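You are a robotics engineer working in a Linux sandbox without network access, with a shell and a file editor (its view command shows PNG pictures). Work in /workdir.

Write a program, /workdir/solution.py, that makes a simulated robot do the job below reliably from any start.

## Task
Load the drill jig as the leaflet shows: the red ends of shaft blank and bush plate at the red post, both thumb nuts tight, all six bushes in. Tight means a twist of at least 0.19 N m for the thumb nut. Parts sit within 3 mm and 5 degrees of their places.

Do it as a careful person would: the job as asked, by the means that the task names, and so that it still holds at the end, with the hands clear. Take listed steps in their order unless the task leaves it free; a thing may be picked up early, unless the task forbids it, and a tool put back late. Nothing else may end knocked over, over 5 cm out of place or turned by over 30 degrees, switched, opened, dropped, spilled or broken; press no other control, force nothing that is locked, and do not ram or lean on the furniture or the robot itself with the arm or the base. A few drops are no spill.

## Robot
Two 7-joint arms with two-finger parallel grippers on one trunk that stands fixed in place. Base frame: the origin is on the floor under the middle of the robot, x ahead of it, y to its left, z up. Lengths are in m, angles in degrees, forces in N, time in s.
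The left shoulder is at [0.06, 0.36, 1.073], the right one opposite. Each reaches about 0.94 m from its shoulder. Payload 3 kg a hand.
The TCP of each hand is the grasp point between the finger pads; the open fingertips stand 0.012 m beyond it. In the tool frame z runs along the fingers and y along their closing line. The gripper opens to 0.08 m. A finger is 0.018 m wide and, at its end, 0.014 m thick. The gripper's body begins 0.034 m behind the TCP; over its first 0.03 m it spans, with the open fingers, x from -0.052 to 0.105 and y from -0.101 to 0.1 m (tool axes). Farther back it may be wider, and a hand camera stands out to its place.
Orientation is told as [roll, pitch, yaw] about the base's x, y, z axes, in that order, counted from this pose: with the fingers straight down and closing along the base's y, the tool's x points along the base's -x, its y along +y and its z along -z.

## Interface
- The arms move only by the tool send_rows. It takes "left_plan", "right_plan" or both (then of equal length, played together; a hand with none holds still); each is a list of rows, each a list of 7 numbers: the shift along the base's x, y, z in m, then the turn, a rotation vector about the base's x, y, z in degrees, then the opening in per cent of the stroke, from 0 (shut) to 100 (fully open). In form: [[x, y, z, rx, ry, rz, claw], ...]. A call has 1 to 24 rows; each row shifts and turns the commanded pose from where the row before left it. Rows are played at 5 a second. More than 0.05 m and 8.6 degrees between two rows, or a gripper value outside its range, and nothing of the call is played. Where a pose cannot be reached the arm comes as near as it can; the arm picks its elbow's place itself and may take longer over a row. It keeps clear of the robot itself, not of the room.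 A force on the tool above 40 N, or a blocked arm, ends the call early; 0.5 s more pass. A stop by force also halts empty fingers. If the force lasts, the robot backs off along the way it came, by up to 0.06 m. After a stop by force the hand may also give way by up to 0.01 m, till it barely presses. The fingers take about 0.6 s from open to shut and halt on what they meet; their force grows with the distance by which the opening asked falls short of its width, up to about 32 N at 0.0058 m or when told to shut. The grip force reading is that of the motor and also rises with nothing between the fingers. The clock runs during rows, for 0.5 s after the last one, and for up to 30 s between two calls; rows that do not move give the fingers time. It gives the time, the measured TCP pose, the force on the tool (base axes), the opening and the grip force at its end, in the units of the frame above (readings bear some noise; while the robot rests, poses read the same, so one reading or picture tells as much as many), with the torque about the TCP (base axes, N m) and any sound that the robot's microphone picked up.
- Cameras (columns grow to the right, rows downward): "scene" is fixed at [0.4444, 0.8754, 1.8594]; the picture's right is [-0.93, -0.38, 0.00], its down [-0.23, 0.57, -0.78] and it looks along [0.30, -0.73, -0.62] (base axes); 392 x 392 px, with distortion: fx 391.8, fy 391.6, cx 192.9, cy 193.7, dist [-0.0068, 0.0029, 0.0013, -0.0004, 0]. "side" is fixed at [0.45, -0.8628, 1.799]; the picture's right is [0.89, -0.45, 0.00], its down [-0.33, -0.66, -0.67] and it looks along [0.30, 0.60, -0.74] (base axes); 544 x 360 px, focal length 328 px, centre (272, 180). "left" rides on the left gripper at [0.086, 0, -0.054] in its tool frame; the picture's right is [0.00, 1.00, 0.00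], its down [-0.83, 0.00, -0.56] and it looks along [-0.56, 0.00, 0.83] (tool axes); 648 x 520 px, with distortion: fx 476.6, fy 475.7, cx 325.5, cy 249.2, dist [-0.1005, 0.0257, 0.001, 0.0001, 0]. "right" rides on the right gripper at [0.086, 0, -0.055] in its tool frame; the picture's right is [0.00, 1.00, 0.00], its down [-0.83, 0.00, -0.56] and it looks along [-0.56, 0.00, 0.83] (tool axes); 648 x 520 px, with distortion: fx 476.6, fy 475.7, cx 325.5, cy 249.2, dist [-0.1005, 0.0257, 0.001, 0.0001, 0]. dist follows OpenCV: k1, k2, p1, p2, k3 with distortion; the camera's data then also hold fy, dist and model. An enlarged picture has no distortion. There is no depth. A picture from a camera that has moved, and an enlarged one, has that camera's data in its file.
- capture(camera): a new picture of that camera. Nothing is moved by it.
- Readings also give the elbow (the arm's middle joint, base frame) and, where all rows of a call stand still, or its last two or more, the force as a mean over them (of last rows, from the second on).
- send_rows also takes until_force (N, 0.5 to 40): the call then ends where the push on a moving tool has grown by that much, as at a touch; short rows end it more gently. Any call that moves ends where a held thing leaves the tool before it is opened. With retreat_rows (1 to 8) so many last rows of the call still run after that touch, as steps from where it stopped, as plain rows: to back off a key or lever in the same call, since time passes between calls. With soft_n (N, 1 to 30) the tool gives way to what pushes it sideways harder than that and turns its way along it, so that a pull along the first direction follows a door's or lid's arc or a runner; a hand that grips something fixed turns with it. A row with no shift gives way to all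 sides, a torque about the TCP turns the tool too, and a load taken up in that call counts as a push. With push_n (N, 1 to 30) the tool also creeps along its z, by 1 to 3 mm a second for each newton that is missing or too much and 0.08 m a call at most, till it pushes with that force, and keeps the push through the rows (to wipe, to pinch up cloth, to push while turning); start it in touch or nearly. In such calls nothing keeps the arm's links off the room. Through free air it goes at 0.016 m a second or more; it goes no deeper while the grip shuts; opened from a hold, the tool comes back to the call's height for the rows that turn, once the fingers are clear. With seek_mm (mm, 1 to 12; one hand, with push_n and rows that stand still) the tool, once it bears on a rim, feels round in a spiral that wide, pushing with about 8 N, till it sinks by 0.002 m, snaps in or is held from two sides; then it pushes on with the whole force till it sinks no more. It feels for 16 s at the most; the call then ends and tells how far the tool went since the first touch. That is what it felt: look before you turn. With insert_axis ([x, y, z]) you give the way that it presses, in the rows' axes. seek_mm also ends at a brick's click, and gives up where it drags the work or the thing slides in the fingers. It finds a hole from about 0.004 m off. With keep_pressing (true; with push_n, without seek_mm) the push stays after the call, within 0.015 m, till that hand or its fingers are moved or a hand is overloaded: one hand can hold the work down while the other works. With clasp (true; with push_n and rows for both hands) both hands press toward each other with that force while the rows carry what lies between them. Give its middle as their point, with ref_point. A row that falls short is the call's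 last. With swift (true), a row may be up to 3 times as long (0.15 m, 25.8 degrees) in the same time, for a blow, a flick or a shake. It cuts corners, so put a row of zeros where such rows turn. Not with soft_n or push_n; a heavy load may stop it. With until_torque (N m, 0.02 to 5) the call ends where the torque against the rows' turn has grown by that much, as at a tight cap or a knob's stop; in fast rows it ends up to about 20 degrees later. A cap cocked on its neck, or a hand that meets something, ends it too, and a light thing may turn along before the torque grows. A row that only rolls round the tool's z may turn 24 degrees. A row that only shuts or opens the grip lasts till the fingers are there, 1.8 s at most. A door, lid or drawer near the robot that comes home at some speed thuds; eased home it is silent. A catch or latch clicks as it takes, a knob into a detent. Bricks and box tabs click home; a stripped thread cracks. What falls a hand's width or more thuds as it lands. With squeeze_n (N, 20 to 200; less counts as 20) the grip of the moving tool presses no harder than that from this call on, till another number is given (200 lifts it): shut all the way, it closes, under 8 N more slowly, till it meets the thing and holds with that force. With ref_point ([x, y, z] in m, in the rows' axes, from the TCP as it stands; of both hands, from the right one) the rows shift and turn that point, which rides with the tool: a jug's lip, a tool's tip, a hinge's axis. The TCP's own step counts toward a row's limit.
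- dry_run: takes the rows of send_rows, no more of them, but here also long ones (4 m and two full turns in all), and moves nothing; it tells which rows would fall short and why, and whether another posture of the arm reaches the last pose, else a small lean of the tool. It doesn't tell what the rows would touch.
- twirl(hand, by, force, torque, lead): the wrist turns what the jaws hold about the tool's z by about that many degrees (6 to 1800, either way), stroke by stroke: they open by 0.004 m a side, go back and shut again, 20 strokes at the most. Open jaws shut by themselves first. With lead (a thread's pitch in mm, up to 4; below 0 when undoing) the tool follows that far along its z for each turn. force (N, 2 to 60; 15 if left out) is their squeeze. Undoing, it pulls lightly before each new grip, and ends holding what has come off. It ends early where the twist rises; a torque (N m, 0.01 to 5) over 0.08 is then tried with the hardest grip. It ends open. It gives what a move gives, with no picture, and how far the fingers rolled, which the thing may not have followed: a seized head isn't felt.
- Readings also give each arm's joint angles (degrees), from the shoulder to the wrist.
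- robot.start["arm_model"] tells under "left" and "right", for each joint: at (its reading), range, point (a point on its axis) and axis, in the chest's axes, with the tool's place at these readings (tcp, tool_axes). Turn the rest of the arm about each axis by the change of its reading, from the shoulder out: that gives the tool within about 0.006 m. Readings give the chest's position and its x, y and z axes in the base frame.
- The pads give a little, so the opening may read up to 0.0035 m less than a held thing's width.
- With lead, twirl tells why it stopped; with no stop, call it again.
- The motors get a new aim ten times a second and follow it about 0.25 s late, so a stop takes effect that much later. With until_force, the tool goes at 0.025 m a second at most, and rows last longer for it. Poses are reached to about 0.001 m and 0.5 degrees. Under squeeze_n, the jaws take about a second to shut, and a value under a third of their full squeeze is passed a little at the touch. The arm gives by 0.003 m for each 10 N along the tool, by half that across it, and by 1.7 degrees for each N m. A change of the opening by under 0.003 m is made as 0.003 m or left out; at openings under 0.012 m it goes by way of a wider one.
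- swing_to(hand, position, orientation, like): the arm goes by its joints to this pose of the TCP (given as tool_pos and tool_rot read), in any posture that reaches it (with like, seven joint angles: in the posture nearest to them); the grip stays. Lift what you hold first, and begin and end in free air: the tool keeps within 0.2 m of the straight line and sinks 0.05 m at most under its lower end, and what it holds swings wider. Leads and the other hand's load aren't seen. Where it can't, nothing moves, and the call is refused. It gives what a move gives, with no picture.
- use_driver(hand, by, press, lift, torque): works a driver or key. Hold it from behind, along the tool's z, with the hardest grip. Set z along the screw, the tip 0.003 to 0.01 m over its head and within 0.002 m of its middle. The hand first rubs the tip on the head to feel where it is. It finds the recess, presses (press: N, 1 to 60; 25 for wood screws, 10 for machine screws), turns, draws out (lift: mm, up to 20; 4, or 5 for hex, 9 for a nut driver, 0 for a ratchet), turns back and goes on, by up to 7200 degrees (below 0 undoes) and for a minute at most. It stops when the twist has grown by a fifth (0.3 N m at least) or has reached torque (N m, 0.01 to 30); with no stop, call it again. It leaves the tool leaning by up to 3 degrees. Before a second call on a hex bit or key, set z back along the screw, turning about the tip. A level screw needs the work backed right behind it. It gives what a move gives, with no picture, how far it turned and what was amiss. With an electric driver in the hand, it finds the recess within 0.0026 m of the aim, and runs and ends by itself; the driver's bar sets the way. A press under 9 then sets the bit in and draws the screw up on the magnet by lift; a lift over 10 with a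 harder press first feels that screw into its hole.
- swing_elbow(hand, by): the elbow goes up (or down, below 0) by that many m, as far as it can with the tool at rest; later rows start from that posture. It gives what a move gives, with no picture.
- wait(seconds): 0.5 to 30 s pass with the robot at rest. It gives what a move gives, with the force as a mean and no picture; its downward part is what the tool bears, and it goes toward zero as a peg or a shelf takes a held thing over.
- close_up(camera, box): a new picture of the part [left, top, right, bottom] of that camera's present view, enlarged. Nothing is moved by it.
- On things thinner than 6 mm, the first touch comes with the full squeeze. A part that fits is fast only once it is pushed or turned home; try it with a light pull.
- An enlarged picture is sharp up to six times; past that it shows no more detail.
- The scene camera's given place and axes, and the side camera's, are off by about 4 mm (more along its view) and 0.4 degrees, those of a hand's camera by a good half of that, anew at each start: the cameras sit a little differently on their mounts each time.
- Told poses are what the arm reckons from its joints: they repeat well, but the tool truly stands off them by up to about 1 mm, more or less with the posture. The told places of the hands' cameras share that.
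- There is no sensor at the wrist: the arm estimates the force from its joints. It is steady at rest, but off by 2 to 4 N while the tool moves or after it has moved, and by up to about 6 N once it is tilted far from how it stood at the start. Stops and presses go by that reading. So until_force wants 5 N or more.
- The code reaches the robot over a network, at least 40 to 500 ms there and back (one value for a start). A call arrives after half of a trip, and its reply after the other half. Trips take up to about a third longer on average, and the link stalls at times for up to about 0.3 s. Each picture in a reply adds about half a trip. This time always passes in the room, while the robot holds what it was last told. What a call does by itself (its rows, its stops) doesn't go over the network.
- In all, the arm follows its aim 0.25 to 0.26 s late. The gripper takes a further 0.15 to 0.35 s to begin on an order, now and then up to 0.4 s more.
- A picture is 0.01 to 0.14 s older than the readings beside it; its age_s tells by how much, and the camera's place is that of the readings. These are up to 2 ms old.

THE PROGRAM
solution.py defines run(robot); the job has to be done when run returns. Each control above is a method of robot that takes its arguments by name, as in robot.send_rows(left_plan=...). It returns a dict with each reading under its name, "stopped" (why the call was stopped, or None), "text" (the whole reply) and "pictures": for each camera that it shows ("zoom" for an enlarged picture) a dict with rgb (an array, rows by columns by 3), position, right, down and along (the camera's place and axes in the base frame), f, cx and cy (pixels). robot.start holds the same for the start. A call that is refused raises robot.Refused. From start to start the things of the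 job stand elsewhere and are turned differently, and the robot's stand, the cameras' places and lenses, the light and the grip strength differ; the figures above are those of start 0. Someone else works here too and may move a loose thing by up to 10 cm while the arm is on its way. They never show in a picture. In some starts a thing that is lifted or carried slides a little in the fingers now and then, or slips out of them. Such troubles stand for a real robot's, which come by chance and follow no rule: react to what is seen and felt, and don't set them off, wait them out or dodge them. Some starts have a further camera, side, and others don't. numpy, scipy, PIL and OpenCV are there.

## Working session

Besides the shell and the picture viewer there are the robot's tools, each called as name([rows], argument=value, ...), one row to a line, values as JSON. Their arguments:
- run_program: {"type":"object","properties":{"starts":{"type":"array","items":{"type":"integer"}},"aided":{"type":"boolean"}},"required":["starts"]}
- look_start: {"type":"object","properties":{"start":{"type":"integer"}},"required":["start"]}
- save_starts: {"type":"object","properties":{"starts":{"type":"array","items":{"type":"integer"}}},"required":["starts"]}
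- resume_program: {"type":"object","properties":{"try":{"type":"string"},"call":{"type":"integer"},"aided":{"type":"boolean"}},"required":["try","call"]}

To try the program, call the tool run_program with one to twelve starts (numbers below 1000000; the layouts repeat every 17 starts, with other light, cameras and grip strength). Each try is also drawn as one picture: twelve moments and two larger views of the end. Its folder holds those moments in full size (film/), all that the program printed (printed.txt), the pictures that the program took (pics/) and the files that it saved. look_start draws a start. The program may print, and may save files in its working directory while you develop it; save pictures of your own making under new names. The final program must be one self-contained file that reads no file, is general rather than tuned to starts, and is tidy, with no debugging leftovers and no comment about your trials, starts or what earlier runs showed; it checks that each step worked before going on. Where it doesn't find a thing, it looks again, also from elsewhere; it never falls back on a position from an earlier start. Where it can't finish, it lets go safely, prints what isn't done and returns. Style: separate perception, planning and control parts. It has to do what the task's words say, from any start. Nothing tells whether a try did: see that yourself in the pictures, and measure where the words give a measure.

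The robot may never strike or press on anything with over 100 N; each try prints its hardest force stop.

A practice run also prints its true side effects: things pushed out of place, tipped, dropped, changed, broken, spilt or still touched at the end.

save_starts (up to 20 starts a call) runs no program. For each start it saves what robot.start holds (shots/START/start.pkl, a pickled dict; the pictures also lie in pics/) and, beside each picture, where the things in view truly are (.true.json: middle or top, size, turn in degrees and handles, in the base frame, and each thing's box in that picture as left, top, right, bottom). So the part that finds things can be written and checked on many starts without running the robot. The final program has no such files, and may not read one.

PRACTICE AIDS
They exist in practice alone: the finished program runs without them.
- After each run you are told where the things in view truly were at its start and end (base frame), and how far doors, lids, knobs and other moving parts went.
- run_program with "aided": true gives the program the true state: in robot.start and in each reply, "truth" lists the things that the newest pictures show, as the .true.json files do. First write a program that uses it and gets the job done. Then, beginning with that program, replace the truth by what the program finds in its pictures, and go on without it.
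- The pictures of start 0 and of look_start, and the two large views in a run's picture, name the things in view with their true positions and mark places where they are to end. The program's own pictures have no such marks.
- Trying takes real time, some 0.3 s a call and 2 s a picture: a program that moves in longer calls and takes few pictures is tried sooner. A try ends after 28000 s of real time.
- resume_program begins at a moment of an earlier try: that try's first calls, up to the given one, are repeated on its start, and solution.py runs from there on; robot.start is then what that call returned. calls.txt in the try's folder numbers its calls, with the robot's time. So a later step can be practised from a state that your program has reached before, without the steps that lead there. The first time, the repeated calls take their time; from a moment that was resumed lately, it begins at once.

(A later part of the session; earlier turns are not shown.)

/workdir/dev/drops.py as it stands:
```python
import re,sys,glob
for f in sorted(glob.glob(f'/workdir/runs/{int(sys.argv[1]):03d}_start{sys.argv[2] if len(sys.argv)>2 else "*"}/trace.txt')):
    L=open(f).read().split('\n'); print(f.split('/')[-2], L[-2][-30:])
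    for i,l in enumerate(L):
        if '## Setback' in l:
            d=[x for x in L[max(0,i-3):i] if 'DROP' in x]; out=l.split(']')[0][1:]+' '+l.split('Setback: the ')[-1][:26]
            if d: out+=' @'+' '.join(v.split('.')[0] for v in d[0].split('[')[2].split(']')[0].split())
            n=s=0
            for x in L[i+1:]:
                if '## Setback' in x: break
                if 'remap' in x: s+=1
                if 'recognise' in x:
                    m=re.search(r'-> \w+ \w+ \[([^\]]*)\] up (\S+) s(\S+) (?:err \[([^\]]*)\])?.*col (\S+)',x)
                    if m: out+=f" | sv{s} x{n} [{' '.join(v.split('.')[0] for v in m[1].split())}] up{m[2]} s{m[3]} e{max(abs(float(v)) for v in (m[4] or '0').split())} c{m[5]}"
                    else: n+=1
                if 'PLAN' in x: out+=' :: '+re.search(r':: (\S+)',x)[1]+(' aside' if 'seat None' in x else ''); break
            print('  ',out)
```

run_program(starts=[35,37,38,42,45,46,47,49], aided=true)

```text
start 35: the program ran to its end; ended at 2634 s after 814 calls; force stops 0; side effects: none; picture: runs/023_start35/film.png
truly, at the start (base frame, m): vee block middle [0.664, -0.514, 0.815], turned -128.0 degrees; vee block middle [0.766, -0.529, 0.815], turned -3.0 degrees; shaft blank middle [0.574, -0.28, 0.819], turned 90.0 degrees; bush plate middle [0.63, -0.269, 0.806], turned 92.0 degrees; drill bush middle [0.67, 0.003, 0.81], turned 127.0 degrees; drill bush middle [0.608, -0.04, 0.81], turned -65.0 degrees; drill bush middle [0.689, -0.107, 0.807], turned 98.0 degrees; drill bush middle [0.761, -0.093, 0.81], turned 46.0 degrees; drill bush middle [0.781, 0.015, 0.81], turned 13.0 degrees; drill bush middle [0.775, -0.041, 0.81], turned -138.0 degrees; thumb nut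 middle [0.541, -0.022, 0.807], turned 35.0 degrees; thumb nut middle [0.54, -0.498, 0.807], turned 178.0 degrees; green plug middle [0.563, 0.071, 0.806], turned -180.0 degrees; red plug middle [0.594, 0.076, 0.806], turned 0.0 degrees; blue plug middle [0.621, 0.071, 0.806], turned -180.0 degrees; yellow plug middle [0.65, 0.076, 0.806], turned -180.0 degrees
truly, at the end (base frame, m): vee block middle [0.722, -0.334, 0.825], turned -90.0 degrees; vee block middle [0.722, -0.218, 0.825], turned -90.0 degrees; shaft blank middle [0.722, -0.281, 0.838], turned -90.0 degrees; bush plate middle [0.722, -0.28, 0.849], turned -90.0 degrees; drill bush middle [0.722, -0.232, 0.855], turned 128.0 degrees; drill bush middle [0.722, -0.259, 0.855], turned 35.0 degrees; drill bush middle [0.723, -0.352, 0.855], turned 31.0 degrees; drill bush middle [0.722, -0.206, 0.855], turned 38.0 degrees; drill bush middle [0.63, -0.16, 0.81], turned 30.0 degrees; drill bush middle [0.723, -0.314, 0.855], turned -48.0 degrees; thumb nut middle [0.722, -0.146, 0.862], turned 4.0 degrees; thumb nut middle [0.722, -0.414, 0.862], turned 148.0 degrees; blue plug middle [0.621, 0.071, 0.806], turned -180.0 degrees; green plug middle [0.563, 0.071, 0.806], turned -180.0 degrees; red plug middle [0.594, 0.076, 0.806], turned 0.0 degrees; yellow plug middle [0.65, 0.076, 0.806], turned -180.0 degrees
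truly, parts that move: idle roller turns from 0 (shut) to 360 (open) degrees: 0 at the start, 0 to 0 on the way, 0 at the end; power key of the roller stand slides from 0 (shut) to 2 (open) mm: -0 at the start, -0 to -0 on the way, -0 at the end; driven roller turns from 0 (shut) to 360 (open) degrees: 0 at the start, 0 to 0 on the way, 0 at the end; right bench drawer slides from 0 (shut) to 340 (open) mm: 0 at the start, 0 to 0 on the way, 0 at the end
[149] Setback: the shaft blank slipped out of the fingers.
[309] Setback: the hand has no room at the drill bush.
[392] Setback: the drill bush slipped out of the fingers.
[427] Setback: the drill bush is no longer there.
[478] Setback: the hand met something over the drill bush.
[588] Setback: the drill bush has slid too far in the fingers.
[611] Setback: the drill bush has slid too far in the fingers.
[694] Setback: the drill bush slipped out of the fingers.
[713] Setback: the drill bush slipped out of the fingers.
[813] Stopped: too many attempts at the drill bush have failed.
[814] Not done: 1 x drill bush not in place.

start 37: the program ran to its end; ended at 1376 s after 488 calls; force stops 0; side effects: none; picture: runs/023_start37/film.png
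truly, at the start (base frame, m): vee block middle [0.733, -0.268, 0.815], turned -25.0 degrees; vee block middle [0.586, -0.53, 0.815], turned 135.0 degrees; shaft blank middle [0.524, -0.28, 0.819], turned 90.0 degrees; bush plate middle [0.577, -0.278, 0.806], turned -88.0 degrees; drill bush middle [0.584, -0.04, 0.815], turned -90.0 degrees; drill bush middle [0.584, -0.076, 0.815], turned -90.0 degrees; drill bush middle [0.744, 0.006, 0.81], turned -125.0 degrees; drill bush middle [0.695, -0.034, 0.808], turned -93.0 degrees; drill bush middle [0.702, -0.106, 0.808], turned -8.0 degrees; drill bush middle [0.634, 0.03, 0.81], turned 32.0 degrees; thumb nut middle [0.51, 0.007, 0.807], turned 45.0 degrees; thumb nut middle [0.497, -0.482, 0.807], turned -141.0 degrees; red plug middle [0.544, 0.076, 0.806], turned 0.0 degrees; green plug middle [0.513, 0.071, 0.806], turned 180.0 degrees; blue plug middle [0.571, 0.071, 0.806], turned 180.0 degrees; yellow plug middle [0.6, 0.076, 0.806], turned 180.0 degrees
truly, at the end (base frame, m): vee block middle [0.672, -0.334, 0.825], turned -90.0 degrees; vee block middle [0.672, -0.218, 0.825], turned 90.0 degrees; shaft blank middle [0.672, -0.28, 0.838], turned -90.0 degrees; bush plate middle [0.672, -0.28, 0.849], turned -90.0 degrees; drill bush middle [0.672, -0.232, 0.855], turned -90.0 degrees; drill bush middle [0.672, -0.313, 0.855], turned -100.0 degrees; drill bush middle [0.672, -0.352, 0.855], turned -19.0 degrees; drill bush middle [0.672, -0.205, 0.855], turned 119.0 degrees; drill bush middle [0.672, -0.259, 0.855], turned 149.0 degrees; drill bush middle [0.672, -0.286, 0.855], turned 32.0 degrees; thumb nut middle [0.672, -0.146, 0.862], turned 17.0 degrees; thumb nut middle [0.672, -0.414,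 0.862], turned -166.0 degrees; idle roller middle [0.821, -0.46, 0.85], turned to 0.0 degrees (shut 0.0, open 360.0); driven roller middle [0.848, -0.46, 0.85], turned to 0.0 degrees (shut 0.0, open 360.0); reject crate middle [0.87, -0.14, 0.837], turned -90.0 degrees
truly, parts that move: idle roller turns from 0 (shut) to 360 (open) degrees: 0 at the start, 0 to 0 on the way, 0 at the end; power key of the roller stand slides from 0 (shut) to 2 (open) mm: -0 at the start, -0 to -0 on the way, -0 at the end; driven roller turns from 0 (shut) to 360 (open) degrees: 0 at the start, 0 to 0 on the way, 0 at the end; digital scale tare button slides from 0 (shut) to 2 (open) mm: -0 at the start, -0 to -0 on the way, -0 at the end; right bench drawer slides from 0 (shut) to 340 (open) mm: 0 at the start, 0 to 0 on the way, 0 at the end
[115] Setback: the vee block slipped out of the fingers.
[182] Setback: the bush plate slipped out of the fingers.
[488] The jig is loaded.

start 38: the program ran to its end; ended at 2245 s after 704 calls; force stops 0; side effects: none; picture: runs/023_start38/film.png
truly, at the start (base frame, m): vee block middle [0.746, -0.367, 0.815], turned -52.0 degrees; vee block middle [0.624, -0.418, 0.815], turned -16.0 degrees; shaft blank middle [0.524, -0.23, 0.819], turned 90.0 degrees; bush plate middle [0.566, -0.21, 0.806], turned -88.0 degrees; drill bush middle [0.592, 0.044, 0.808], turned 0.0 degrees; drill bush middle [0.584, -0.026, 0.815], turned -90.0 degrees; drill bush middle [0.738, 0.0, 0.81], turned 12.0 degrees; drill bush middle [0.622, -0.062, 0.807], turned 61.0 degrees; drill bush middle [0.521, -0.002, 0.81], turned 52.0 degrees; drill bush middle [0.679, 0.11, 0.81], turned -44.0 degrees; thumb nut middle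 [0.504, -0.056, 0.807], turned -77.0 degrees; thumb nut middle [0.57, -0.401, 0.807], turned -113.0 degrees; yellow plug middle [0.6, 0.126, 0.806], turned -180.0 degrees; blue plug middle [0.571, 0.121, 0.806], turned -180.0 degrees; red plug middle [0.544, 0.126, 0.806], turned 0.0 degrees; green plug middle [0.513, 0.121, 0.806], turned -180.0 degrees
truly, at the end (base frame, m): vee block middle [0.672, -0.284, 0.825], turned -90.0 degrees; vee block middle [0.672, -0.168, 0.825], turned -90.0 degrees; shaft blank middle [0.672, -0.229, 0.838], turned -90.0 degrees; bush plate middle [0.672, -0.23, 0.849], turned -90.0 degrees; drill bush middle [0.672, -0.209, 0.855], turned -107.0 degrees; drill bush middle [0.672, -0.236, 0.855], turned -9.0 degrees; drill bush middle [0.672, -0.182, 0.855], turned -79.0 degrees; drill bush middle [0.672, -0.155, 0.855], turned 75.0 degrees; drill bush middle [0.672, -0.302, 0.855], turned 52.0 degrees; drill bush middle [0.672, -0.263, 0.855], turned 33.0 degrees; thumb nut middle [0.672, -0.096, 0.862], turned -99.0 degrees; thumb nut middle [0.672, -0.364, 0.862], turned -134.0 degrees; idle roller middle [0.822, -0.41, 0.85], turned to 0.0 degrees (shut 0.0, open 360.0); driven roller middle [0.848, -0.41, 0.85], turned to 0.0 degrees (shut 0.0, open 360.0); reject crate middle [0.87, -0.09, 0.837], turned -90.0 degrees
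truly, parts that move: power key of the roller stand slides from 0 (shut) to 2 (open) mm: -0 at the start, -0 to -0 on the way, -0 at the end; idle roller turns from 0 (shut) to 360 (open) degrees: 0 at the start, 0 to 0 on the way, 0 at the end; driven roller turns from 0 (shut) to 360 (open) degrees: 0 at the start, 0 to 0 on the way, 0 at the end; right bench drawer slides from 0 (shut) to 340 (open) mm: 0 at the start, 0 to 0 on the way, 0 at the end
[124] Setback: the vee block slipped out of the fingers.
[183] Setback: the vee block slipped out of the fingers.
[202] Setback: the vee block slipped out of the fingers.
[262] Setback: the bush plate slipped out of the fingers.
[466] Setback: the drill bush slipped out of the fingers.
[544] Setback: the drill bush slipped out of the fingers.
[596] Setback: the drill bush slipped out of the fingers.
[602] Setback: the hand has no room at the drill bush.
[704] The jig is loaded.

start 42: the program ran to its end; ended at 1789 s after 661 calls; force stops 0; side effects: none; picture: runs/023_start42/film.png
truly, at the start (base frame, m): vee block middle [0.487, -0.525, 0.815], turned -9.0 degrees; vee block middle [0.633, -0.508, 0.815], turned 151.0 degrees; shaft blank middle [0.474, -0.28, 0.819], turned 90.0 degrees; bush plate middle [0.548, -0.263, 0.806], turned -90.0 degrees; drill bush middle [0.543, -0.009, 0.81], turned 25.0 degrees; drill bush middle [0.686, -0.058, 0.81], turned -26.0 degrees; drill bush middle [0.632, -0.108, 0.81], turned 8.0 degrees; drill bush middle [0.597, -0.111, 0.81], turned 140.0 degrees; drill bush middle [0.643, -0.024, 0.81], turned 168.0 degrees; drill bush middle [0.669, -0.097, 0.81], turned -38.0 degrees; thumb nut middle [0.474, -0.021, 0.807], turned 136.0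 degrees; thumb nut middle [0.492, -0.463, 0.807], turned -87.0 degrees; blue plug middle [0.521, 0.071, 0.806], turned -180.0 degrees; yellow plug middle [0.55, 0.076, 0.806], turned -180.0 degrees; red plug middle [0.494, 0.076, 0.806], turned 0.0 degrees; green plug middle [0.463, 0.071, 0.806], turned -180.0 degrees
truly, at the end (base frame, m): vee block middle [0.622, -0.218, 0.825], turned 90.0 degrees; vee block middle [0.622, -0.334, 0.825], turned 90.0 degrees; shaft blank middle [0.622, -0.28, 0.838], turned -90.0 degrees; bush plate middle [0.622, -0.28, 0.849], turned -90.0 degrees; drill bush middle [0.623, -0.205, 0.855], turned -64.0 degrees; drill bush middle [0.622, -0.232, 0.855], turned -116.0 degrees; drill bush middle [0.622, -0.352, 0.855], turned -21.0 degrees; drill bush middle [0.622, -0.286, 0.855], turned 140.0 degrees; drill bush middle [0.622, -0.313, 0.855], turned 139.0 degrees; drill bush middle [0.623, -0.259, 0.855], turned -58.0 degrees; thumb nut middle [0.622, -0.414, 0.862], turned 106.0 degrees; thumb nut middle [0.622, -0.146, 0.862], turned -110.0 degrees; idle roller middle [0.772, -0.46, 0.85], turned to 0.0 degrees (shut 0.0, open 360.0); driven roller middle [0.798, -0.46, 0.85], turned to 0.0 degrees (shut 0.0, open 360.0); reject crate middle [0.82, -0.14, 0.837], turned -90.0 degrees
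truly, parts that move: power key of the roller stand slides from 0 (shut) to 2 (open) mm: -0 at the start, -0 to -0 on the way, -0 at the end; idle roller turns from 0 (shut) to 360 (open) degrees: 0 at the start, 0 to 0 on the way, 0 at the end; driven roller turns from 0 (shut) to 360 (open) degrees: 0 at the start, 0 to 0 on the way, 0 at the end; right bench drawer slides from 0 (shut) to 340 (open) mm: 0 at the start, 0 to 0 on the way, 0 at the end
[109] Setback: the vee block slipped out of the fingers.
[185] Setback: the vee block slipped out of the fingers.
[201] Setback: the vee block slipped out of the fingers.
[297] Setback: the shaft blank slipped out of the fingers.
[363] Setback: the bush plate slipped out of the fingers.
[404] Setback: the thumb nut slipped out of the fingers.
[459] Setback: the thumb nut slipped out of the fingers.
[661] The jig is loaded.

start 45: the program ran to its end; ended at 3020 s after 1092 calls; force stops 0; side effects: none; picture: runs/023_start45/film.png
truly, at the start (base frame, m): vee block middle [0.522, -0.506, 0.815], turned 17.0 degrees; vee block middle [0.708, -0.437, 0.815], turned 48.0 degrees; shaft blank middle [0.524, -0.23, 0.819], turned 90.0 degrees; bush plate middle [0.587, -0.216, 0.806], turned -84.0 degrees; drill bush middle [0.722, 0.024, 0.81], turned -25.0 degrees; drill bush middle [0.744, 0.095, 0.81], turned -123.0 degrees; drill bush middle [0.62, -0.026, 0.815], turned -90.0 degrees; drill bush middle [0.65, 0.076, 0.81], turned 135.0 degrees; drill bush middle [0.661, -0.059, 0.81], turned 25.0 degrees; thumb nut middle [0.515, 0.03, 0.807], turned 19.0 degrees; thumb nut middle [0.643, -0.493, 0.807], turned 36.0 degrees; yellow plug middle [0.6, 0.126, 0.806], turned -180.0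 degrees; blue plug middle [0.571, 0.121, 0.806], turned -180.0 degrees; red plug middle [0.544, 0.126, 0.806], turned 0.0 degrees; green plug middle [0.513, 0.121, 0.806], turned -180.0 degrees; idle roller middle [0.822, -0.41, 0.85], turned to 0.0 degrees (shut 0.0, open 360.0)
truly, at the end (base frame, m): vee block middle [0.672, -0.168, 0.825], turned 90.0 degrees; vee block middle [0.672, -0.284, 0.825], turned 89.0 degrees; shaft blank middle [0.672, -0.231, 0.838], turned -90.0 degrees; bush plate middle [0.672, -0.23, 0.849], turned -90.0 degrees; drill bush middle [0.672, -0.182, 0.855], turned -165.0 degrees; drill bush middle [0.672, -0.21, 0.855], turned 74.0 degrees; drill bush middle [0.58, -0.102, 0.81], turned -125.0 degrees; drill bush middle [0.672, -0.155, 0.855], turned -90.0 degrees; drill bush middle [0.65, 0.075, 0.81], turned 135.0 degrees; drill bush middle [0.672, -0.264, 0.855], turned -75.0 degrees; thumb nut middle [0.672, -0.096, 0.862], turned -11.0 degrees; thumb nut middle [0.672, -0.364, 0.862], turned 7.0 degrees; blue plug middle [0.571, 0.121, 0.806], turned -180.0 degrees; green plug middle [0.513, 0.121, 0.806], turned -180.0 degrees; red plug middle [0.544, 0.126, 0.806], turned 0.0 degrees; yellow plug middle [0.6, 0.126, 0.806], turned -180.0 degrees
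truly, parts that move: idle roller turns from 0 (shut) to 360 (open) degrees: 0 at the start, 0 to 0 on the way, 0 at the end; power key of the roller stand slides from 0 (shut) to 2 (open) mm: -0 at the start, -0 to -0 on the way, -0 at the end; driven roller turns from 0 (shut) to 360 (open) degrees: 0 at the start, 0 to 0 on the way, 0 at the end; digital scale tare button slides from 0 (shut) to 2 (open) mm: -0 at the start, -0 to -0 on the way, -0 at the end; right bench drawer slides from 0 (shut) to 340 (open) mm: 0 at the start, 0 to 0 on the way, 0 at the end
[89] Setback: the vee block slipped out of the fingers.
[107] Setback: the vee block slipped out of the fingers.
[160] Setback: the vee block slipped out of the fingers.
[328] Setback: the shaft blank slipped out of the fingers.
[370] Setback: the shaft blank slipped out of the fingers.
[433] Setback: the bush plate slipped out of the fingers.
[478] Setback: the bush plate slipped out of the fingers.
[669] Setback: the drill bush slipped out of the fingers.
[723] Setback: the drill bush slipped out of the fingers.
[788] Setback: the drill bush slipped out of the fingers.
[841] Setback: the drill bush is no longer there.
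[1091] Stopped: too many attempts at the drill bush have failed.
[1092] Not done: 2 x drill bush not in place.

start 46: the program ran to its end; ended at 1581 s after 572 calls; force stops 0; side effects: none; picture: runs/023_start46/film.png
truly, at the start (base frame, m): vee block middle [0.563, -0.548, 0.815], turned -21.0 degrees; vee block middle [0.637, -0.631, 0.815], turned 138.0 degrees; shaft blank middle [0.524, -0.33, 0.819], turned 90.0 degrees; bush plate middle [0.588, -0.33, 0.806], turned 90.0 degrees; drill bush middle [0.658, -0.058, 0.81], turned 129.0 degrees; drill bush middle [0.539, -0.053, 0.81], turned -39.0 degrees; drill bush middle [0.68, -0.097, 0.81], turned 25.0 degrees; drill bush middle [0.557, -0.116, 0.81], turned 12.0 degrees; drill bush middle [0.73, -0.052, 0.81], turned -14.0 degrees; drill bush middle [0.743, -0.176, 0.81], turned 116.0 degrees; thumb nut middle [0.527, -0.156, 0.807], turned 17.0 degrees; thumb nut middle [0.521, -0.491, 0.807], turned 58.0 degrees; green plug middle [0.513, 0.021, 0.806], turned -180.0 degrees; red plug middle [0.544, 0.026, 0.806], turned 0.0 degrees; blue plug middle [0.571, 0.021, 0.806], turned -180.0 degrees; yellow plug middle [0.6, 0.026, 0.806], turned -180.0 degrees
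truly, at the end (base frame, m): vee block middle [0.672, -0.384, 0.825], turned -90.0 degrees; vee block middle [0.672, -0.268, 0.825], turned 90.0 degrees; shaft blank middle [0.672, -0.33, 0.838], turned -90.0 degrees; bush plate middle [0.672, -0.33, 0.849], turned -90.0 degrees; drill bush middle [0.672, -0.364, 0.855], turned -40.0 degrees; drill bush middle [0.672, -0.282, 0.855], turned -49.0 degrees; drill bush middle [0.672, -0.402, 0.855], turned -2.0 degrees; drill bush middle [0.672, -0.336, 0.855], turned 82.0 degrees; drill bush middle [0.672, -0.309, 0.855], turned 94.0 degrees; drill bush middle [0.672, -0.256, 0.855], turned -135.0 degrees; thumb nut middle [0.672, -0.464, 0.862], turned -8.0 degrees; thumb nut middle [0.672, -0.196, 0.862], turned 15.0 degrees; idle roller middle [0.822, -0.51, 0.85], turned to 0.0 degrees (shut 0.0, open 360.0); power key of the roller stand middle [0.792, -0.51, 0.821], slid to -0.0 (shut 0.0, open 0.002); driven roller middle [0.849, -0.51, 0.85], turned to 0.0 degrees (shut 0.0, open 360.0); reject crate middle [0.87, -0.19, 0.837], turned -90.0 degrees
truly, parts that move: idle roller turns from 0 (shut) to 360 (open) degrees: 0 at the start, 0 to 0 on the way, 0 at the end; power key of the roller stand slides from 0 (shut) to 2 (open) mm: -0 at the start, -0 to -0 on the way, -0 at the end; driven roller turns from 0 (shut) to 360 (open) degrees: 0 at the start, 0 to 0 on the way, 0 at the end; right bench drawer slides from 0 (shut) to 340 (open) mm: 0 at the start, 0 to 0 on the way, 0 at the end
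[110] Setback: the vee block slipped out of the fingers.
[165] Setback: the vee block slipped out of the fingers.
[183] Setback: the vee block slipped out of the fingers.
[300] Setback: the thumb nut slipped out of the fingers.
[485] Setback: the drill bush slipped out of the fingers.
[572] The jig is loaded.

start 47: the program ran to its end; ended at 2030 s after 690 calls; force stops 0; side effects: none; picture: runs/023_start47/film.png
truly, at the start (base frame, m): vee block middle [0.676, -0.546, 0.815], turned -93.0 degrees; vee block middle [0.634, -0.487, 0.815], turned -29.0 degrees; shaft blank middle [0.474, -0.28, 0.819], turned 90.0 degrees; bush plate middle [0.543, -0.3, 0.806], turned -96.0 degrees; drill bush middle [0.659, 0.06, 0.81], turned 104.0 degrees; drill bush middle [0.568, -0.015, 0.81], turned 115.0 degrees; drill bush middle [0.589, -0.112, 0.81], turned -16.0 degrees; drill bush middle [0.661, -0.031, 0.81], turned 145.0 degrees; drill bush middle [0.692, -0.103, 0.81], turned 17.0 degrees; drill bush middle [0.64, -0.077, 0.807], turned -155.0 degrees; thumb nut middle [0.475, -0.005, 0.807], turned -113.0 degrees; thumb nut middle [0.515, -0.538, 0.807], turned 138.0 degrees; green plug middle [0.463, 0.071, 0.806], turned -180.0 degrees; red plug middle [0.494, 0.076, 0.806], turned 0.0 degrees; blue plug middle [0.521, 0.071, 0.806], turned -180.0 degrees; yellow plug middle [0.55, 0.076, 0.806], turned -180.0 degrees
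truly, at the end (base frame, m): vee block middle [0.622, -0.218, 0.825], turned -90.0 degrees; vee block middle [0.622, -0.334, 0.825], turned -90.0 degrees; shaft blank middle [0.622, -0.28, 0.838], turned -90.0 degrees; bush plate middle [0.622, -0.28, 0.849], turned -90.0 degrees; drill bush middle [0.53, -0.16, 0.81], turned -166.0 degrees; drill bush middle [0.622, -0.205, 0.855], turned 25.0 degrees; drill bush middle [0.622, -0.26, 0.855], turned -117.0 degrees; drill bush middle [0.621, -0.287, 0.855], turned -145.0 degrees; drill bush middle [0.622, -0.313, 0.855], turned -73.0 degrees; drill bush middle [0.591, -0.552, 0.808], turned 114.0 degrees; thumb nut middle [0.622, -0.146, 0.862], turned -137.0 degrees; thumb nut middle [0.622, -0.414, 0.862], turned 94.0 degrees; blue plug middle [0.521, 0.071, 0.806], turned -180.0 degrees; green plug middle [0.463, 0.071, 0.806], turned -180.0 degrees; red plug middle [0.494, 0.076, 0.806], turned 0.0 degrees; yellow plug middle [0.55, 0.076, 0.806], turned -180.0 degrees
truly, parts that move: idle roller turns from 0 (shut) to 360 (open) degrees: 0 at the start, 0 to 0 on the way, 0 at the end; power key of the roller stand slides from 0 (shut) to 2 (open) mm: -0 at the start, -0 to -0 on the way, -0 at the end; driven roller turns from 0 (shut) to 360 (open) degrees: 0 at the start, 0 to 0 on the way, 0 at the end; digital scale tare button slides from 0 (shut) to 2 (open) mm: -0 at the start, -0 to -0 on the way, -0 at the end; right bench drawer slides from 0 (shut) to 340 (open) mm: 0 at the start, 0 to 0 on the way, 0 at the end
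[209] Setback: the thumb nut slipped out of the fingers.
[300] Setback: the drill bush slipped out of the fingers.
[317] Setback: the drill bush slipped out of the fingers.
[465] Setback: the drill bush slipped out of the fingers.
[689] Stopped: too many attempts at the drill bush have failed.
[690] Not done: 2 x drill bush not in place.

start 49: the program ran to its end; ended at 1642 s after 632 calls; force stops 0; side effects: none; picture: runs/023_start49/film.png
truly, at the start (base frame, m): vee block middle [0.65, -0.472, 0.815], turned 71.0 degrees; vee block middle [0.531, -0.495, 0.815], turned -6.0 degrees; shaft blank middle [0.474, -0.28, 0.819], turned 90.0 degrees; bush plate middle [0.536, -0.301, 0.806], turned -91.0 degrees; drill bush middle [0.583, -0.122, 0.81], turned 151.0 degrees; drill bush middle [0.503, -0.082, 0.81], turned 38.0 degrees; drill bush middle [0.661, 0.053, 0.81], turned -76.0 degrees; drill bush middle [0.51, 0.021, 0.81], turned 60.0 degrees; drill bush middle [0.667, 0.013, 0.81], turned -84.0 degrees; drill bush middle [0.595, 0.035, 0.81], turned -87.0 degrees; thumb nut middle [0.45, -0.071, 0.807], turned -8.0 degrees; thumb nut middle [0.466, -0.543, 0.807], turned 150.0 degrees; green plug middle [0.463, 0.071, 0.806], turned -180.0 degrees; red plug middle [0.494, 0.076, 0.806], turned 0.0 degrees; blue plug middle [0.521, 0.071, 0.806], turned -180.0 degrees; idle roller middle [0.772, -0.46, 0.85], turned to 0.0 degrees (shut 0.0, open 360.0)
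truly, at the end (base frame, m): vee block middle [0.622, -0.334, 0.825], turned 90.0 degrees; vee block middle [0.622, -0.218, 0.825], turned -90.0 degrees; shaft blank middle [0.622, -0.28, 0.838], turned -90.0 degrees; bush plate middle [0.622, -0.28, 0.849], turned -90.0 degrees; drill bush middle [0.621, -0.312, 0.855], turned 152.0 degrees; drill bush middle [0.622, -0.259, 0.855], turned -26.0 degrees; drill bush middle [0.621, -0.286, 0.855], turned -77.0 degrees; drill bush middle [0.621, -0.205, 0.855], turned 5.0 degrees; drill bush middle [0.622, -0.352, 0.855], turned -114.0 degrees; drill bush middle [0.622, -0.231, 0.855], turned -39.0 degrees; thumb nut middle [0.622, -0.414, 0.862], turned -40.0 degrees; thumb nut middle [0.622, -0.146, 0.862], turned 111.0 degrees; idle roller middle [0.772, -0.46, 0.85], turned to 0.0 degrees (shut 0.0, open 360.0); power key of the roller stand middle [0.742, -0.46, 0.821], slid to -0.0 (shut 0.0, open 0.002); driven roller middle [0.798, -0.46, 0.85], turned to 0.0 degrees (shut 0.0, open 360.0); reject crate middle [0.82, -0.14, 0.837], turned -90.0 degrees
truly, parts that move: idle roller turns from 0 (shut) to 360 (open) degrees: 0 at the start, 0 to 0 on the way, 0 at the end; power key of the roller stand slides from 0 (shut) to 2 (open) mm: -0 at the start, -0 to -0 on the way, -0 at the end; driven roller turns from 0 (shut) to 360 (open) degrees: 0 at the start, 0 to 0 on the way, 0 at the end; right bench drawer slides from 0 (shut) to 340 (open) mm: 0 at the start, 0 to 0 on the way, 0 at the end
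[77] Setback: the vee block is no longer there.
[169] Setback: the shaft blank slipped out of the fingers.
[210] Setback: the shaft blank slipped out of the fingers.
[405] Setback: the drill bush slipped out of the fingers.
[583] Setback: the drill bush slipped out of the fingers.
[632] The jig is loaded.
```

```bash
cd /workdir/dev && python3 drops.py 23 | cut -c1-150; grep -E "PLAN|##|DROP|set_down|recognise.*-> drill" ../runs/023_start47/trace.txt | awk -F'[][ ]' '$2>440' | cut -c1-230
```

```text
023_start35 [814 p220 2634s] end, cpu 710
   149 p53 447s shaft blank slipped out of @667 -277 921 | sv1 x0 [655 -272 819] up1.00 s0.62 e0.5 c0.84 :: c6.2
   309 p82 1135s hand has no room at the dr | sv1 x9 [689 -106 807] up0.36 s0.94 e0.7 c0.94 :: c18.7 aside
   392 p116 1470s drill bush slipped out of  @690 -107 903 | sv0 x0 [691 -108 807] up0.36 s0.92 e0.8 c0.93 :: c2.3
   427 p125 1546s drill bush is no longer th | sv1 x1 [736 68 808] up0.00 s0.83 e0.9 c0.79 :: c24.5 aside
   478 p143 1708s hand met something over th | sv0 x0 [736 68 808] up0.00 s0.83 e0.8 c0.78 :: c0.7
   588 p164 1980s drill bush has slid too fa | sv0 x0 [625 -143 808] up0.00 s0.86 e0.5 c0.82 :: c12.4
   611 p169 2034s drill bush has slid too fa | sv0 x0 [619 -144 807] up0.00 s0.89 e0.4 c0.84 :: c12.3 aside
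   694 p185 2280s drill bush slipped out of  @621 -154 930 | sv0 x0 [619 -151 807] up0.36 s0.88 e0.3 c0.72 :: c7.9
   713 p189 2322s drill bush slipped out of  @673 -237 923 | sv1 x2 [644 -199 810] up-1.00 s0.83 e0.7 c0.93 :: c38.1 aside
023_start37 [488 p118 1376s] end, cpu 376
   115 p48 309s vee block slipped out of t @671 -333 870 | sv0 x0 [672 -333 825] up1.00 s0.93 e0.4 c0.96 :: c4.6
   182 p61 417s bush plate slipped out of  @671 -279 913 | sv1 x0 [671 -279 849] up1.00 s0.89 e0.4 c0.48 :: c0.5
023_start38 [704 p187 2245s] end, cpu 526
   124 p46 406s vee block slipped out of t @671 -284 930 | sv0 x0 [668 -296 830] up0.00 s0.75 e0.6 c1.00 :: c16.1 aside
   183 p59 595s vee block slipped out of t @671 -283 871 | sv0 x0 [672 -284 824] up1.00 s0.97 e0.4 c0.96 :: c4.6
   202 p63 637s vee block slipped out of t @671 -168 882 | sv0 x0 [672 -169 827] up0.97 s0.78 e0.6 c0.86 :: c17.7
   262 p75 791s bush plate slipped out of  @671 -229 924 | sv1 x0 [671 -230 849] up1.00 s0.87 e0.2 c0.51 :: c0.5
   466 p114 1649s drill bush slipped out of  @595 -46 923 | sv1 x1 [584 -26 815] up1.00 s0.85 e0.3 c1.00 :: c2.8
   544 p139 1833s drill bush slipped out of  @676 -146 926 | sv1 x1 [723 -56 806] up0.00 s0.91 e1.5 c0.76 :: c22.5 aside
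   596 p158 1994s drill bush slipped out of  @641 -82 924 | sv0 x0 [649 -85 808] up-0.14 s0.89 e80.8 c1.00
   602 p160 2007s hand has no room at the dr @641 -82 924 | sv1 x0 [649 -5 822] up0.36 s0.94 e0.5 c0.98 :: c10.9
023_start42 [661 p174 1789s] end, cpu 306
   109 p41 246s vee block slipped out of t @593 -284 902 | sv1 x1 [576 -308 820] up0.66 s0.97 e0.7 c0.79 :: c17.8 aside
   185 p64 450s vee block slipped out of t @562 -487 905 | sv0 x0 [562 -487 815] up1.00 s0.93 e0.5 c0.97 :: c5.8
   201 p68 483s vee block slipped out of t @587 -375 902 | sv1 x2 [543 -443 814] up0.00 s0.96 e0.4 c0.83 :: c22.5 aside
   297 p97 736s shaft blank slipped out of @482 -281 920 | sv1 x0 [474 -281 819] up1.00 s0.68 e0.6 c0.82 :: c3.6
   363 p117 890s bush plate slipped out of  @621 -280 913 | sv1 x0 [622 -280 849] up1.00 s0.89 e0.2 c0.48 :: c0.5
   404 p132 973s thumb nut slipped out of t @492 -462 923 | sv0 x0 [492 -463 807] up1.00 s0.92 e0.7 c0.90 :: c0.5
   459 p140 1239s thumb nut slipped out of t @501 -443 923 | sv0 x0 [493 -462 806] up1.00 s0.85 e0.7 c0.89 :: c0.7
023_start45 [1092 p326 3020s] end, cpu 993
   89 p37 216s vee block slipped out of t @671 -283 881 | sv0 x0 [672 -283 824] up1.00 s0.98 e0.3 c0.95 :: c4.7
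   107 p41 248s vee block slipped out of t @558 -421 902 | sv1 x1 [541 -464 814] up1.00 s0.99 e0.5 c0.92 :: c4.6
   160 p60 364s vee block slipped out of t @643 -231 902 | sv2 x17 [624 -292 821] up0.81 s0.77 e0.3 c0.96 :: c13.3
   328 p128 948s shaft blank slipped out of @525 -229 921 | sv1 x0 [523 -231 819] up1.00 s0.66 e0.2 c0.71 :: c4.0
   370 p143 1030s shaft blank slipped out of @629 -226 920 | sv1 x1 [620 -215 819] up1.00 s0.54 e0.8 c0.76 :: c6.6
   433 p162 1156s bush plate slipped out of  @593 -217 922 | sv1 x0 [587 -216 806] up1.00 s0.70 e0.3 c0.49 :: c1.9
   478 p177 1266s bush plate slipped out of  @608 -219 923 | sv1 x0 [587 -216 805] up1.00 s0.70 e0.4 c0.45 :: c1.9
   669 p212 1932s drill bush slipped out of  @735 50 923 | sv1 x1 [741 82 810] up1.00 s0.81 e0.5 c0.71 :: c0.7
   723 p231 2051s drill bush slipped out of  @649 75 921 | sv0 x0 [650 75 809] up1.00 s0.91 e0.5 c0.79 :: c0.7
   788 p245 2164s drill bush slipped out of  @733 34 923 | sv1 x1 [737 59 810] up1.00 s0.92 e0.6 c0.77 :: c7.2
   841 p265 2282s drill bush is no longer th | sv1 x1 [662 119 810] up-1.00 s0.70 e0.4 c0.91 :: c41.6 aside
023_start46 [572 p142 1581s] end, cpu 291
   110 p42 284s vee block slipped out of t @639 -608 932 | sv1 x1 [638 -631 814] up0.00 s0.76 e1.1 c1.00 :: c23.9 aside
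   165 p63 442s vee block slipped out of t @638 -628 875 | sv0 x0 [644 -635 815] up1.00 s0.97 e0.5 c1.00 :: c4.7
   183 p67 491s vee block slipped out of t @647 -589 931 | sv0 x0 [647 -596 815] up1.00 s0.95 e0.6 c0.96 :: c4.6
   300 p87 884s thumb nut slipped out of t @606 -322 925 | sv1 x1 [584 -368 807] up1.00 s0.88 e0.9 c0.78 :: c0.6
   485 p124 1429s drill bush slipped out of  @578 -203 914 | sv0 x0 [579 -203 809] up0.99 s0.91 e1.7 c0.87 :: c0.7
023_start47 [690 p163 2030s] end, cpu 654
   209 p60 437s thumb nut slipped out of t @620 -414 914 | sv0 x0 [622 -414 870] up1.00 s0.97 e0.4 c0.86 :: c1.0
   300 p72 931s drill bush slipped out of  @590 -552 931 | sv0 x0 [590 -552 807] up0.36 s0.86 e1.0 c0.78 :: c13.7 aside
   317 p76 979s drill bush slipped out of  @529 -151 878 | sv1 x1 [515 -177 809] up-1.00 s0.75 e0.3 c0.93 :: c37.2 aside
   465 p115 1415s drill bush slipped out of  @529 -160 854 | sv0 x0 [529 -159 810] up-1.00 s0.79 e0.3 c0.93 :: c3.9
023_start49 [632 p170 1642s] end, cpu 374
   77 p38 189s vee block is no longer the | sv1 x2 [578 -462 815] up1.00 s0.97 e0.3 c0.69 :: c1.4
   169 p67 383s shaft blank slipped out of @537 -279 920 | sv1 x0 [517 -253 816] up0.99 s0.53 e0.4 c0.92 :: c6.6
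   210 p82 478s shaft blank slipped out of @524 -255 919 | sv1 x1 [513 -254 816] up0.99 s0.44 e0.5 c0.87 :: c6.6
   405 p117 1182s drill bush slipped out of  @562 -143 916 | sv1 x1 [539 -114 809] up0.99 s0.88 e1.5 c0.85 :: c0.3
   583 p160 1523s drill bush slipped out of  @602 32 866 | sv0 x0 [609 23 807] up0.00 s0.83 e0.8 c0.80 :: c16.9 aside
[447 p111 1357s] set_down [ 529.8 -160.2  819.8] [180.   0. 180.] 
[451 p113 1363s] recognise drill bush guess [ 529.8 -160.2  809.8] -> drill bush [ 530.5 -160.3  810.3] up -1.00 s0.79 err [-0.5 -0.3  0.3] tilt 180 yaw -166.0 col 0.92 (12s)
[451 p113 1363s] PLAN drill bush [ 530.5 -160.3  810.3] up -1.00 s0.79 err [-0.5 -0.3  0.3] tilt 180 yaw -166.0 :: c37.2 g3.2 sw0 firm 1 seat None room4 sh0 pick [ 0. -0.  0.] place [ 0. -0.  0.] tool [0. 7.]
[465 p115 1415s] DROP drill bush [ 529.  -160.5  854.3] gap 0.0
[465 p115 1415s] ## Setback: the drill bush slipped out of the fingers.
[470 p117 1422s] recognise drill bush guess [ 529.  -160.5  809.8] -> drill bush [ 529.7 -159.9  810.3] up -1.00 s0.79 err [-0.3  0.1  0.3] tilt 180 yaw -166.0 col 0.93 (11s)
[470 p117 1422s] PLAN drill bush [568.1 -14.9 809.9] up 1.00 s0.88 err [ 0.1  0.1 -0.1] tilt 0 yaw 115.0 :: c3.9 g1.7 sw0 firm 1 seat -75 room4 sh0 pick [90.  0.  0.] place [-0.  0.  0.] tool [ 6. 23.]
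[490 p121 1469s] PLAN drill bush [ 589.1 -112.1  809.9] up 1.00 s0.92 err [ 0.1 -0.1 -0.1] tilt 0 yaw -16.0 :: c5.5 g2.5 sw0 firm 1 seat -21 room4 sh0 pick [100.  12.  -0.] place [-0. 12.  0.] tool [-1.  24.9]
[509 p125 1505s] PLAN drill bush [660.7 -30.9 809.5] up 1.00 s0.95 err [-0.3  0.1 -0.5] tilt 0 yaw 145.0 :: c1.9 g0.9 sw0 firm 1 seat 6 room4 sh0 pick [20.  0.  0.] place [90.  0.  0.] tool [-3. 23.]
[529 p129 1542s] PLAN drill bush [ 692.4 -103.3  809.5] up 1.00 s0.96 err [ 0.4 -0.3 -0.5] tilt 0 yaw 17.0 :: c3.1 g2.1 sw0 firm 1 seat 33 room4 sh0 pick [-180.    6.    0.] place [90.  6.  0.] tool [-2.  24.8]
[560 p135 1601s] PLAN drill bush [ 529.7 -159.9  810.3] up -1.00 s0.79 err [-0.3  0.1  0.3] tilt 180 yaw -166.0 :: c37.2 g3.2 sw0 firm 1 seat None room4 sh0 pick [-30.  -0.   0.] place [-30.  -0.   0.] tool [0. 7.]
[575 p137 1657s] set_down [ 529.8 -160.2  819.8] [150.   0. 180.] 
[579 p139 1663s] recognise drill bush guess [ 529.8 -160.2  809.8] -> drill bush [ 529.9 -160.7  809.3] up -1.00 s0.72 err [-0.1 -0.7 -0.7] tilt 180 yaw -166.0 col 0.94 (12s)
[579 p139 1663s] PLAN drill bush [ 529.9 -160.7  809.3] up -1.00 s0.72 err [-0.1 -0.7 -0.7] tilt 180 yaw -166.0 :: c37.9 g3.9 sw0 firm 1 seat None room4 sh0 pick [-30.  -0.   0.] place [-30.  -0.   0.] tool [0.  5.5]
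[594 p141 1717s] set_down [ 529.8 -160.2  819.8] [150.   0. 180.] 
[598 p143 1723s] recognise drill bush guess [ 529.8 -160.2  809.8] -> drill bush [ 530.  -160.3  809.3] up -1.00 s0.72 err [-0.  -0.3 -0.7] tilt 180 yaw -166.0 col 0.93 (12s)
[598 p143 1723s] PLAN drill bush [ 530.  -160.3  809.3] up -1.00 s0.72 err [-0.  -0.3 -0.7] tilt 180 yaw -166.0 :: c37.9 g3.9 sw0 firm 1 seat None room4 sh0 pick [-30.  -0.   0.] place [-30.  -0.   0.] tool [0.  5.5]
[613 p145 1777s] set_down [ 529.8 -160.2  819.8] [150.   0. 180.] 
[617 p147 1782s] recognise drill bush guess [ 529.8 -160.2  809.8] -> drill bush [ 530.1 -161.   809.4] up -1.00 s0.77 err [ 0.1  0.  -0.6] tilt 180 yaw -166.0 col 0.92 (10s)
[617 p147 1782s] PLAN drill bush [ 530.1 -161.   809.4] up -1.00 s0.77 err [ 0.1  0.  -0.6] tilt 180 yaw -166.0 :: c37.9 g3.9 sw0 firm 1 seat None room4 sh0 pick [-30.  -0.   0.] place [-30.  -0.   0.] tool [0.  5.5]
[632 p149 1837s] set_down [ 529.8 -160.2  819.8] [150.   0. 180.] 
[636 p151 1842s] recognise drill bush guess [ 529.8 -160.2  809.8] -> drill bush [ 530.4 -160.2  810.1] up -1.00 s0.81 err [-0.6 -0.2  0.1] tilt 180 yaw -166.0 col 0.92 (11s)
[636 p151 1842s] PLAN drill bush [ 530.4 -160.2  810.1] up -1.00 s0.81 err [-0.6 -0.2  0.1] tilt 180 yaw -166.0 :: c37.2 g3.2 sw0 firm 1 seat None room4 sh0 pick [-30.  -0.   0.] place [-30.  -0.   0.] tool [0. 7.]
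[651 p153 1896s] set_down [ 529.8 -160.2  819.8] [150.   0. 180.] 
[655 p155 1902s] recognise drill bush guess [ 529.8 -160.2  809.8] -> drill bush [ 528.9 -159.4  810.5] up -1.00 s0.74 err [-0.1  0.6  0.5] tilt 180 yaw -166.0 col 0.92 (10s)
[655 p155 1902s] PLAN drill bush [ 528.9 -159.4  810.5] up -1.00 s0.74 err [-0.1  0.6  0.5] tilt 180 yaw -166.0 :: c37.2 g3.2 sw0 firm 1 seat None room4 sh0 pick [-30.  -0.   0.] place [-30.  -0.   0.] tool [0. 7.]
[666 p157 1952s] set_down [ 529.8 -160.2  819.8] [150.   0. 180.] 
[670 p159 1957s] recognise drill bush guess [ 529.8 -160.2  809.8] -> drill bush [ 530.4 -160.4  809.8] up -1.00 s0.77 err [ 0.4 -0.4 -0.2] tilt 180 yaw -166.0 col 0.92 (11s)
[670 p159 1957s] PLAN drill bush [ 530.4 -160.4  809.8] up -1.00 s0.77 err [ 0.4 -0.4 -0.2] tilt 180 yaw -166.0 :: c37.2 g3.2 sw0 firm 1 seat None room4 sh0 pick [-30.   0.   0.] place [-30.  -0.   0.] tool [0. 7.]
[685 p161 2012s] set_down [ 529.8 -160.2  819.8] [150.   0. 180.] 
[689 p163 2017s] recognise drill bush guess [ 529.8 -160.2  809.8] -> drill bush [ 530.1 -160.   809.8] up -1.00 s0.81 err [ 0.1 -0.  -0.2] tilt 180 yaw -166.0 col 0.92 (11s)
[689 p163 2017s] ## Stopped: too many attempts at the drill bush have failed.
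[690 p163 2030s] ## Not done: 2 x drill bush not in place.
```

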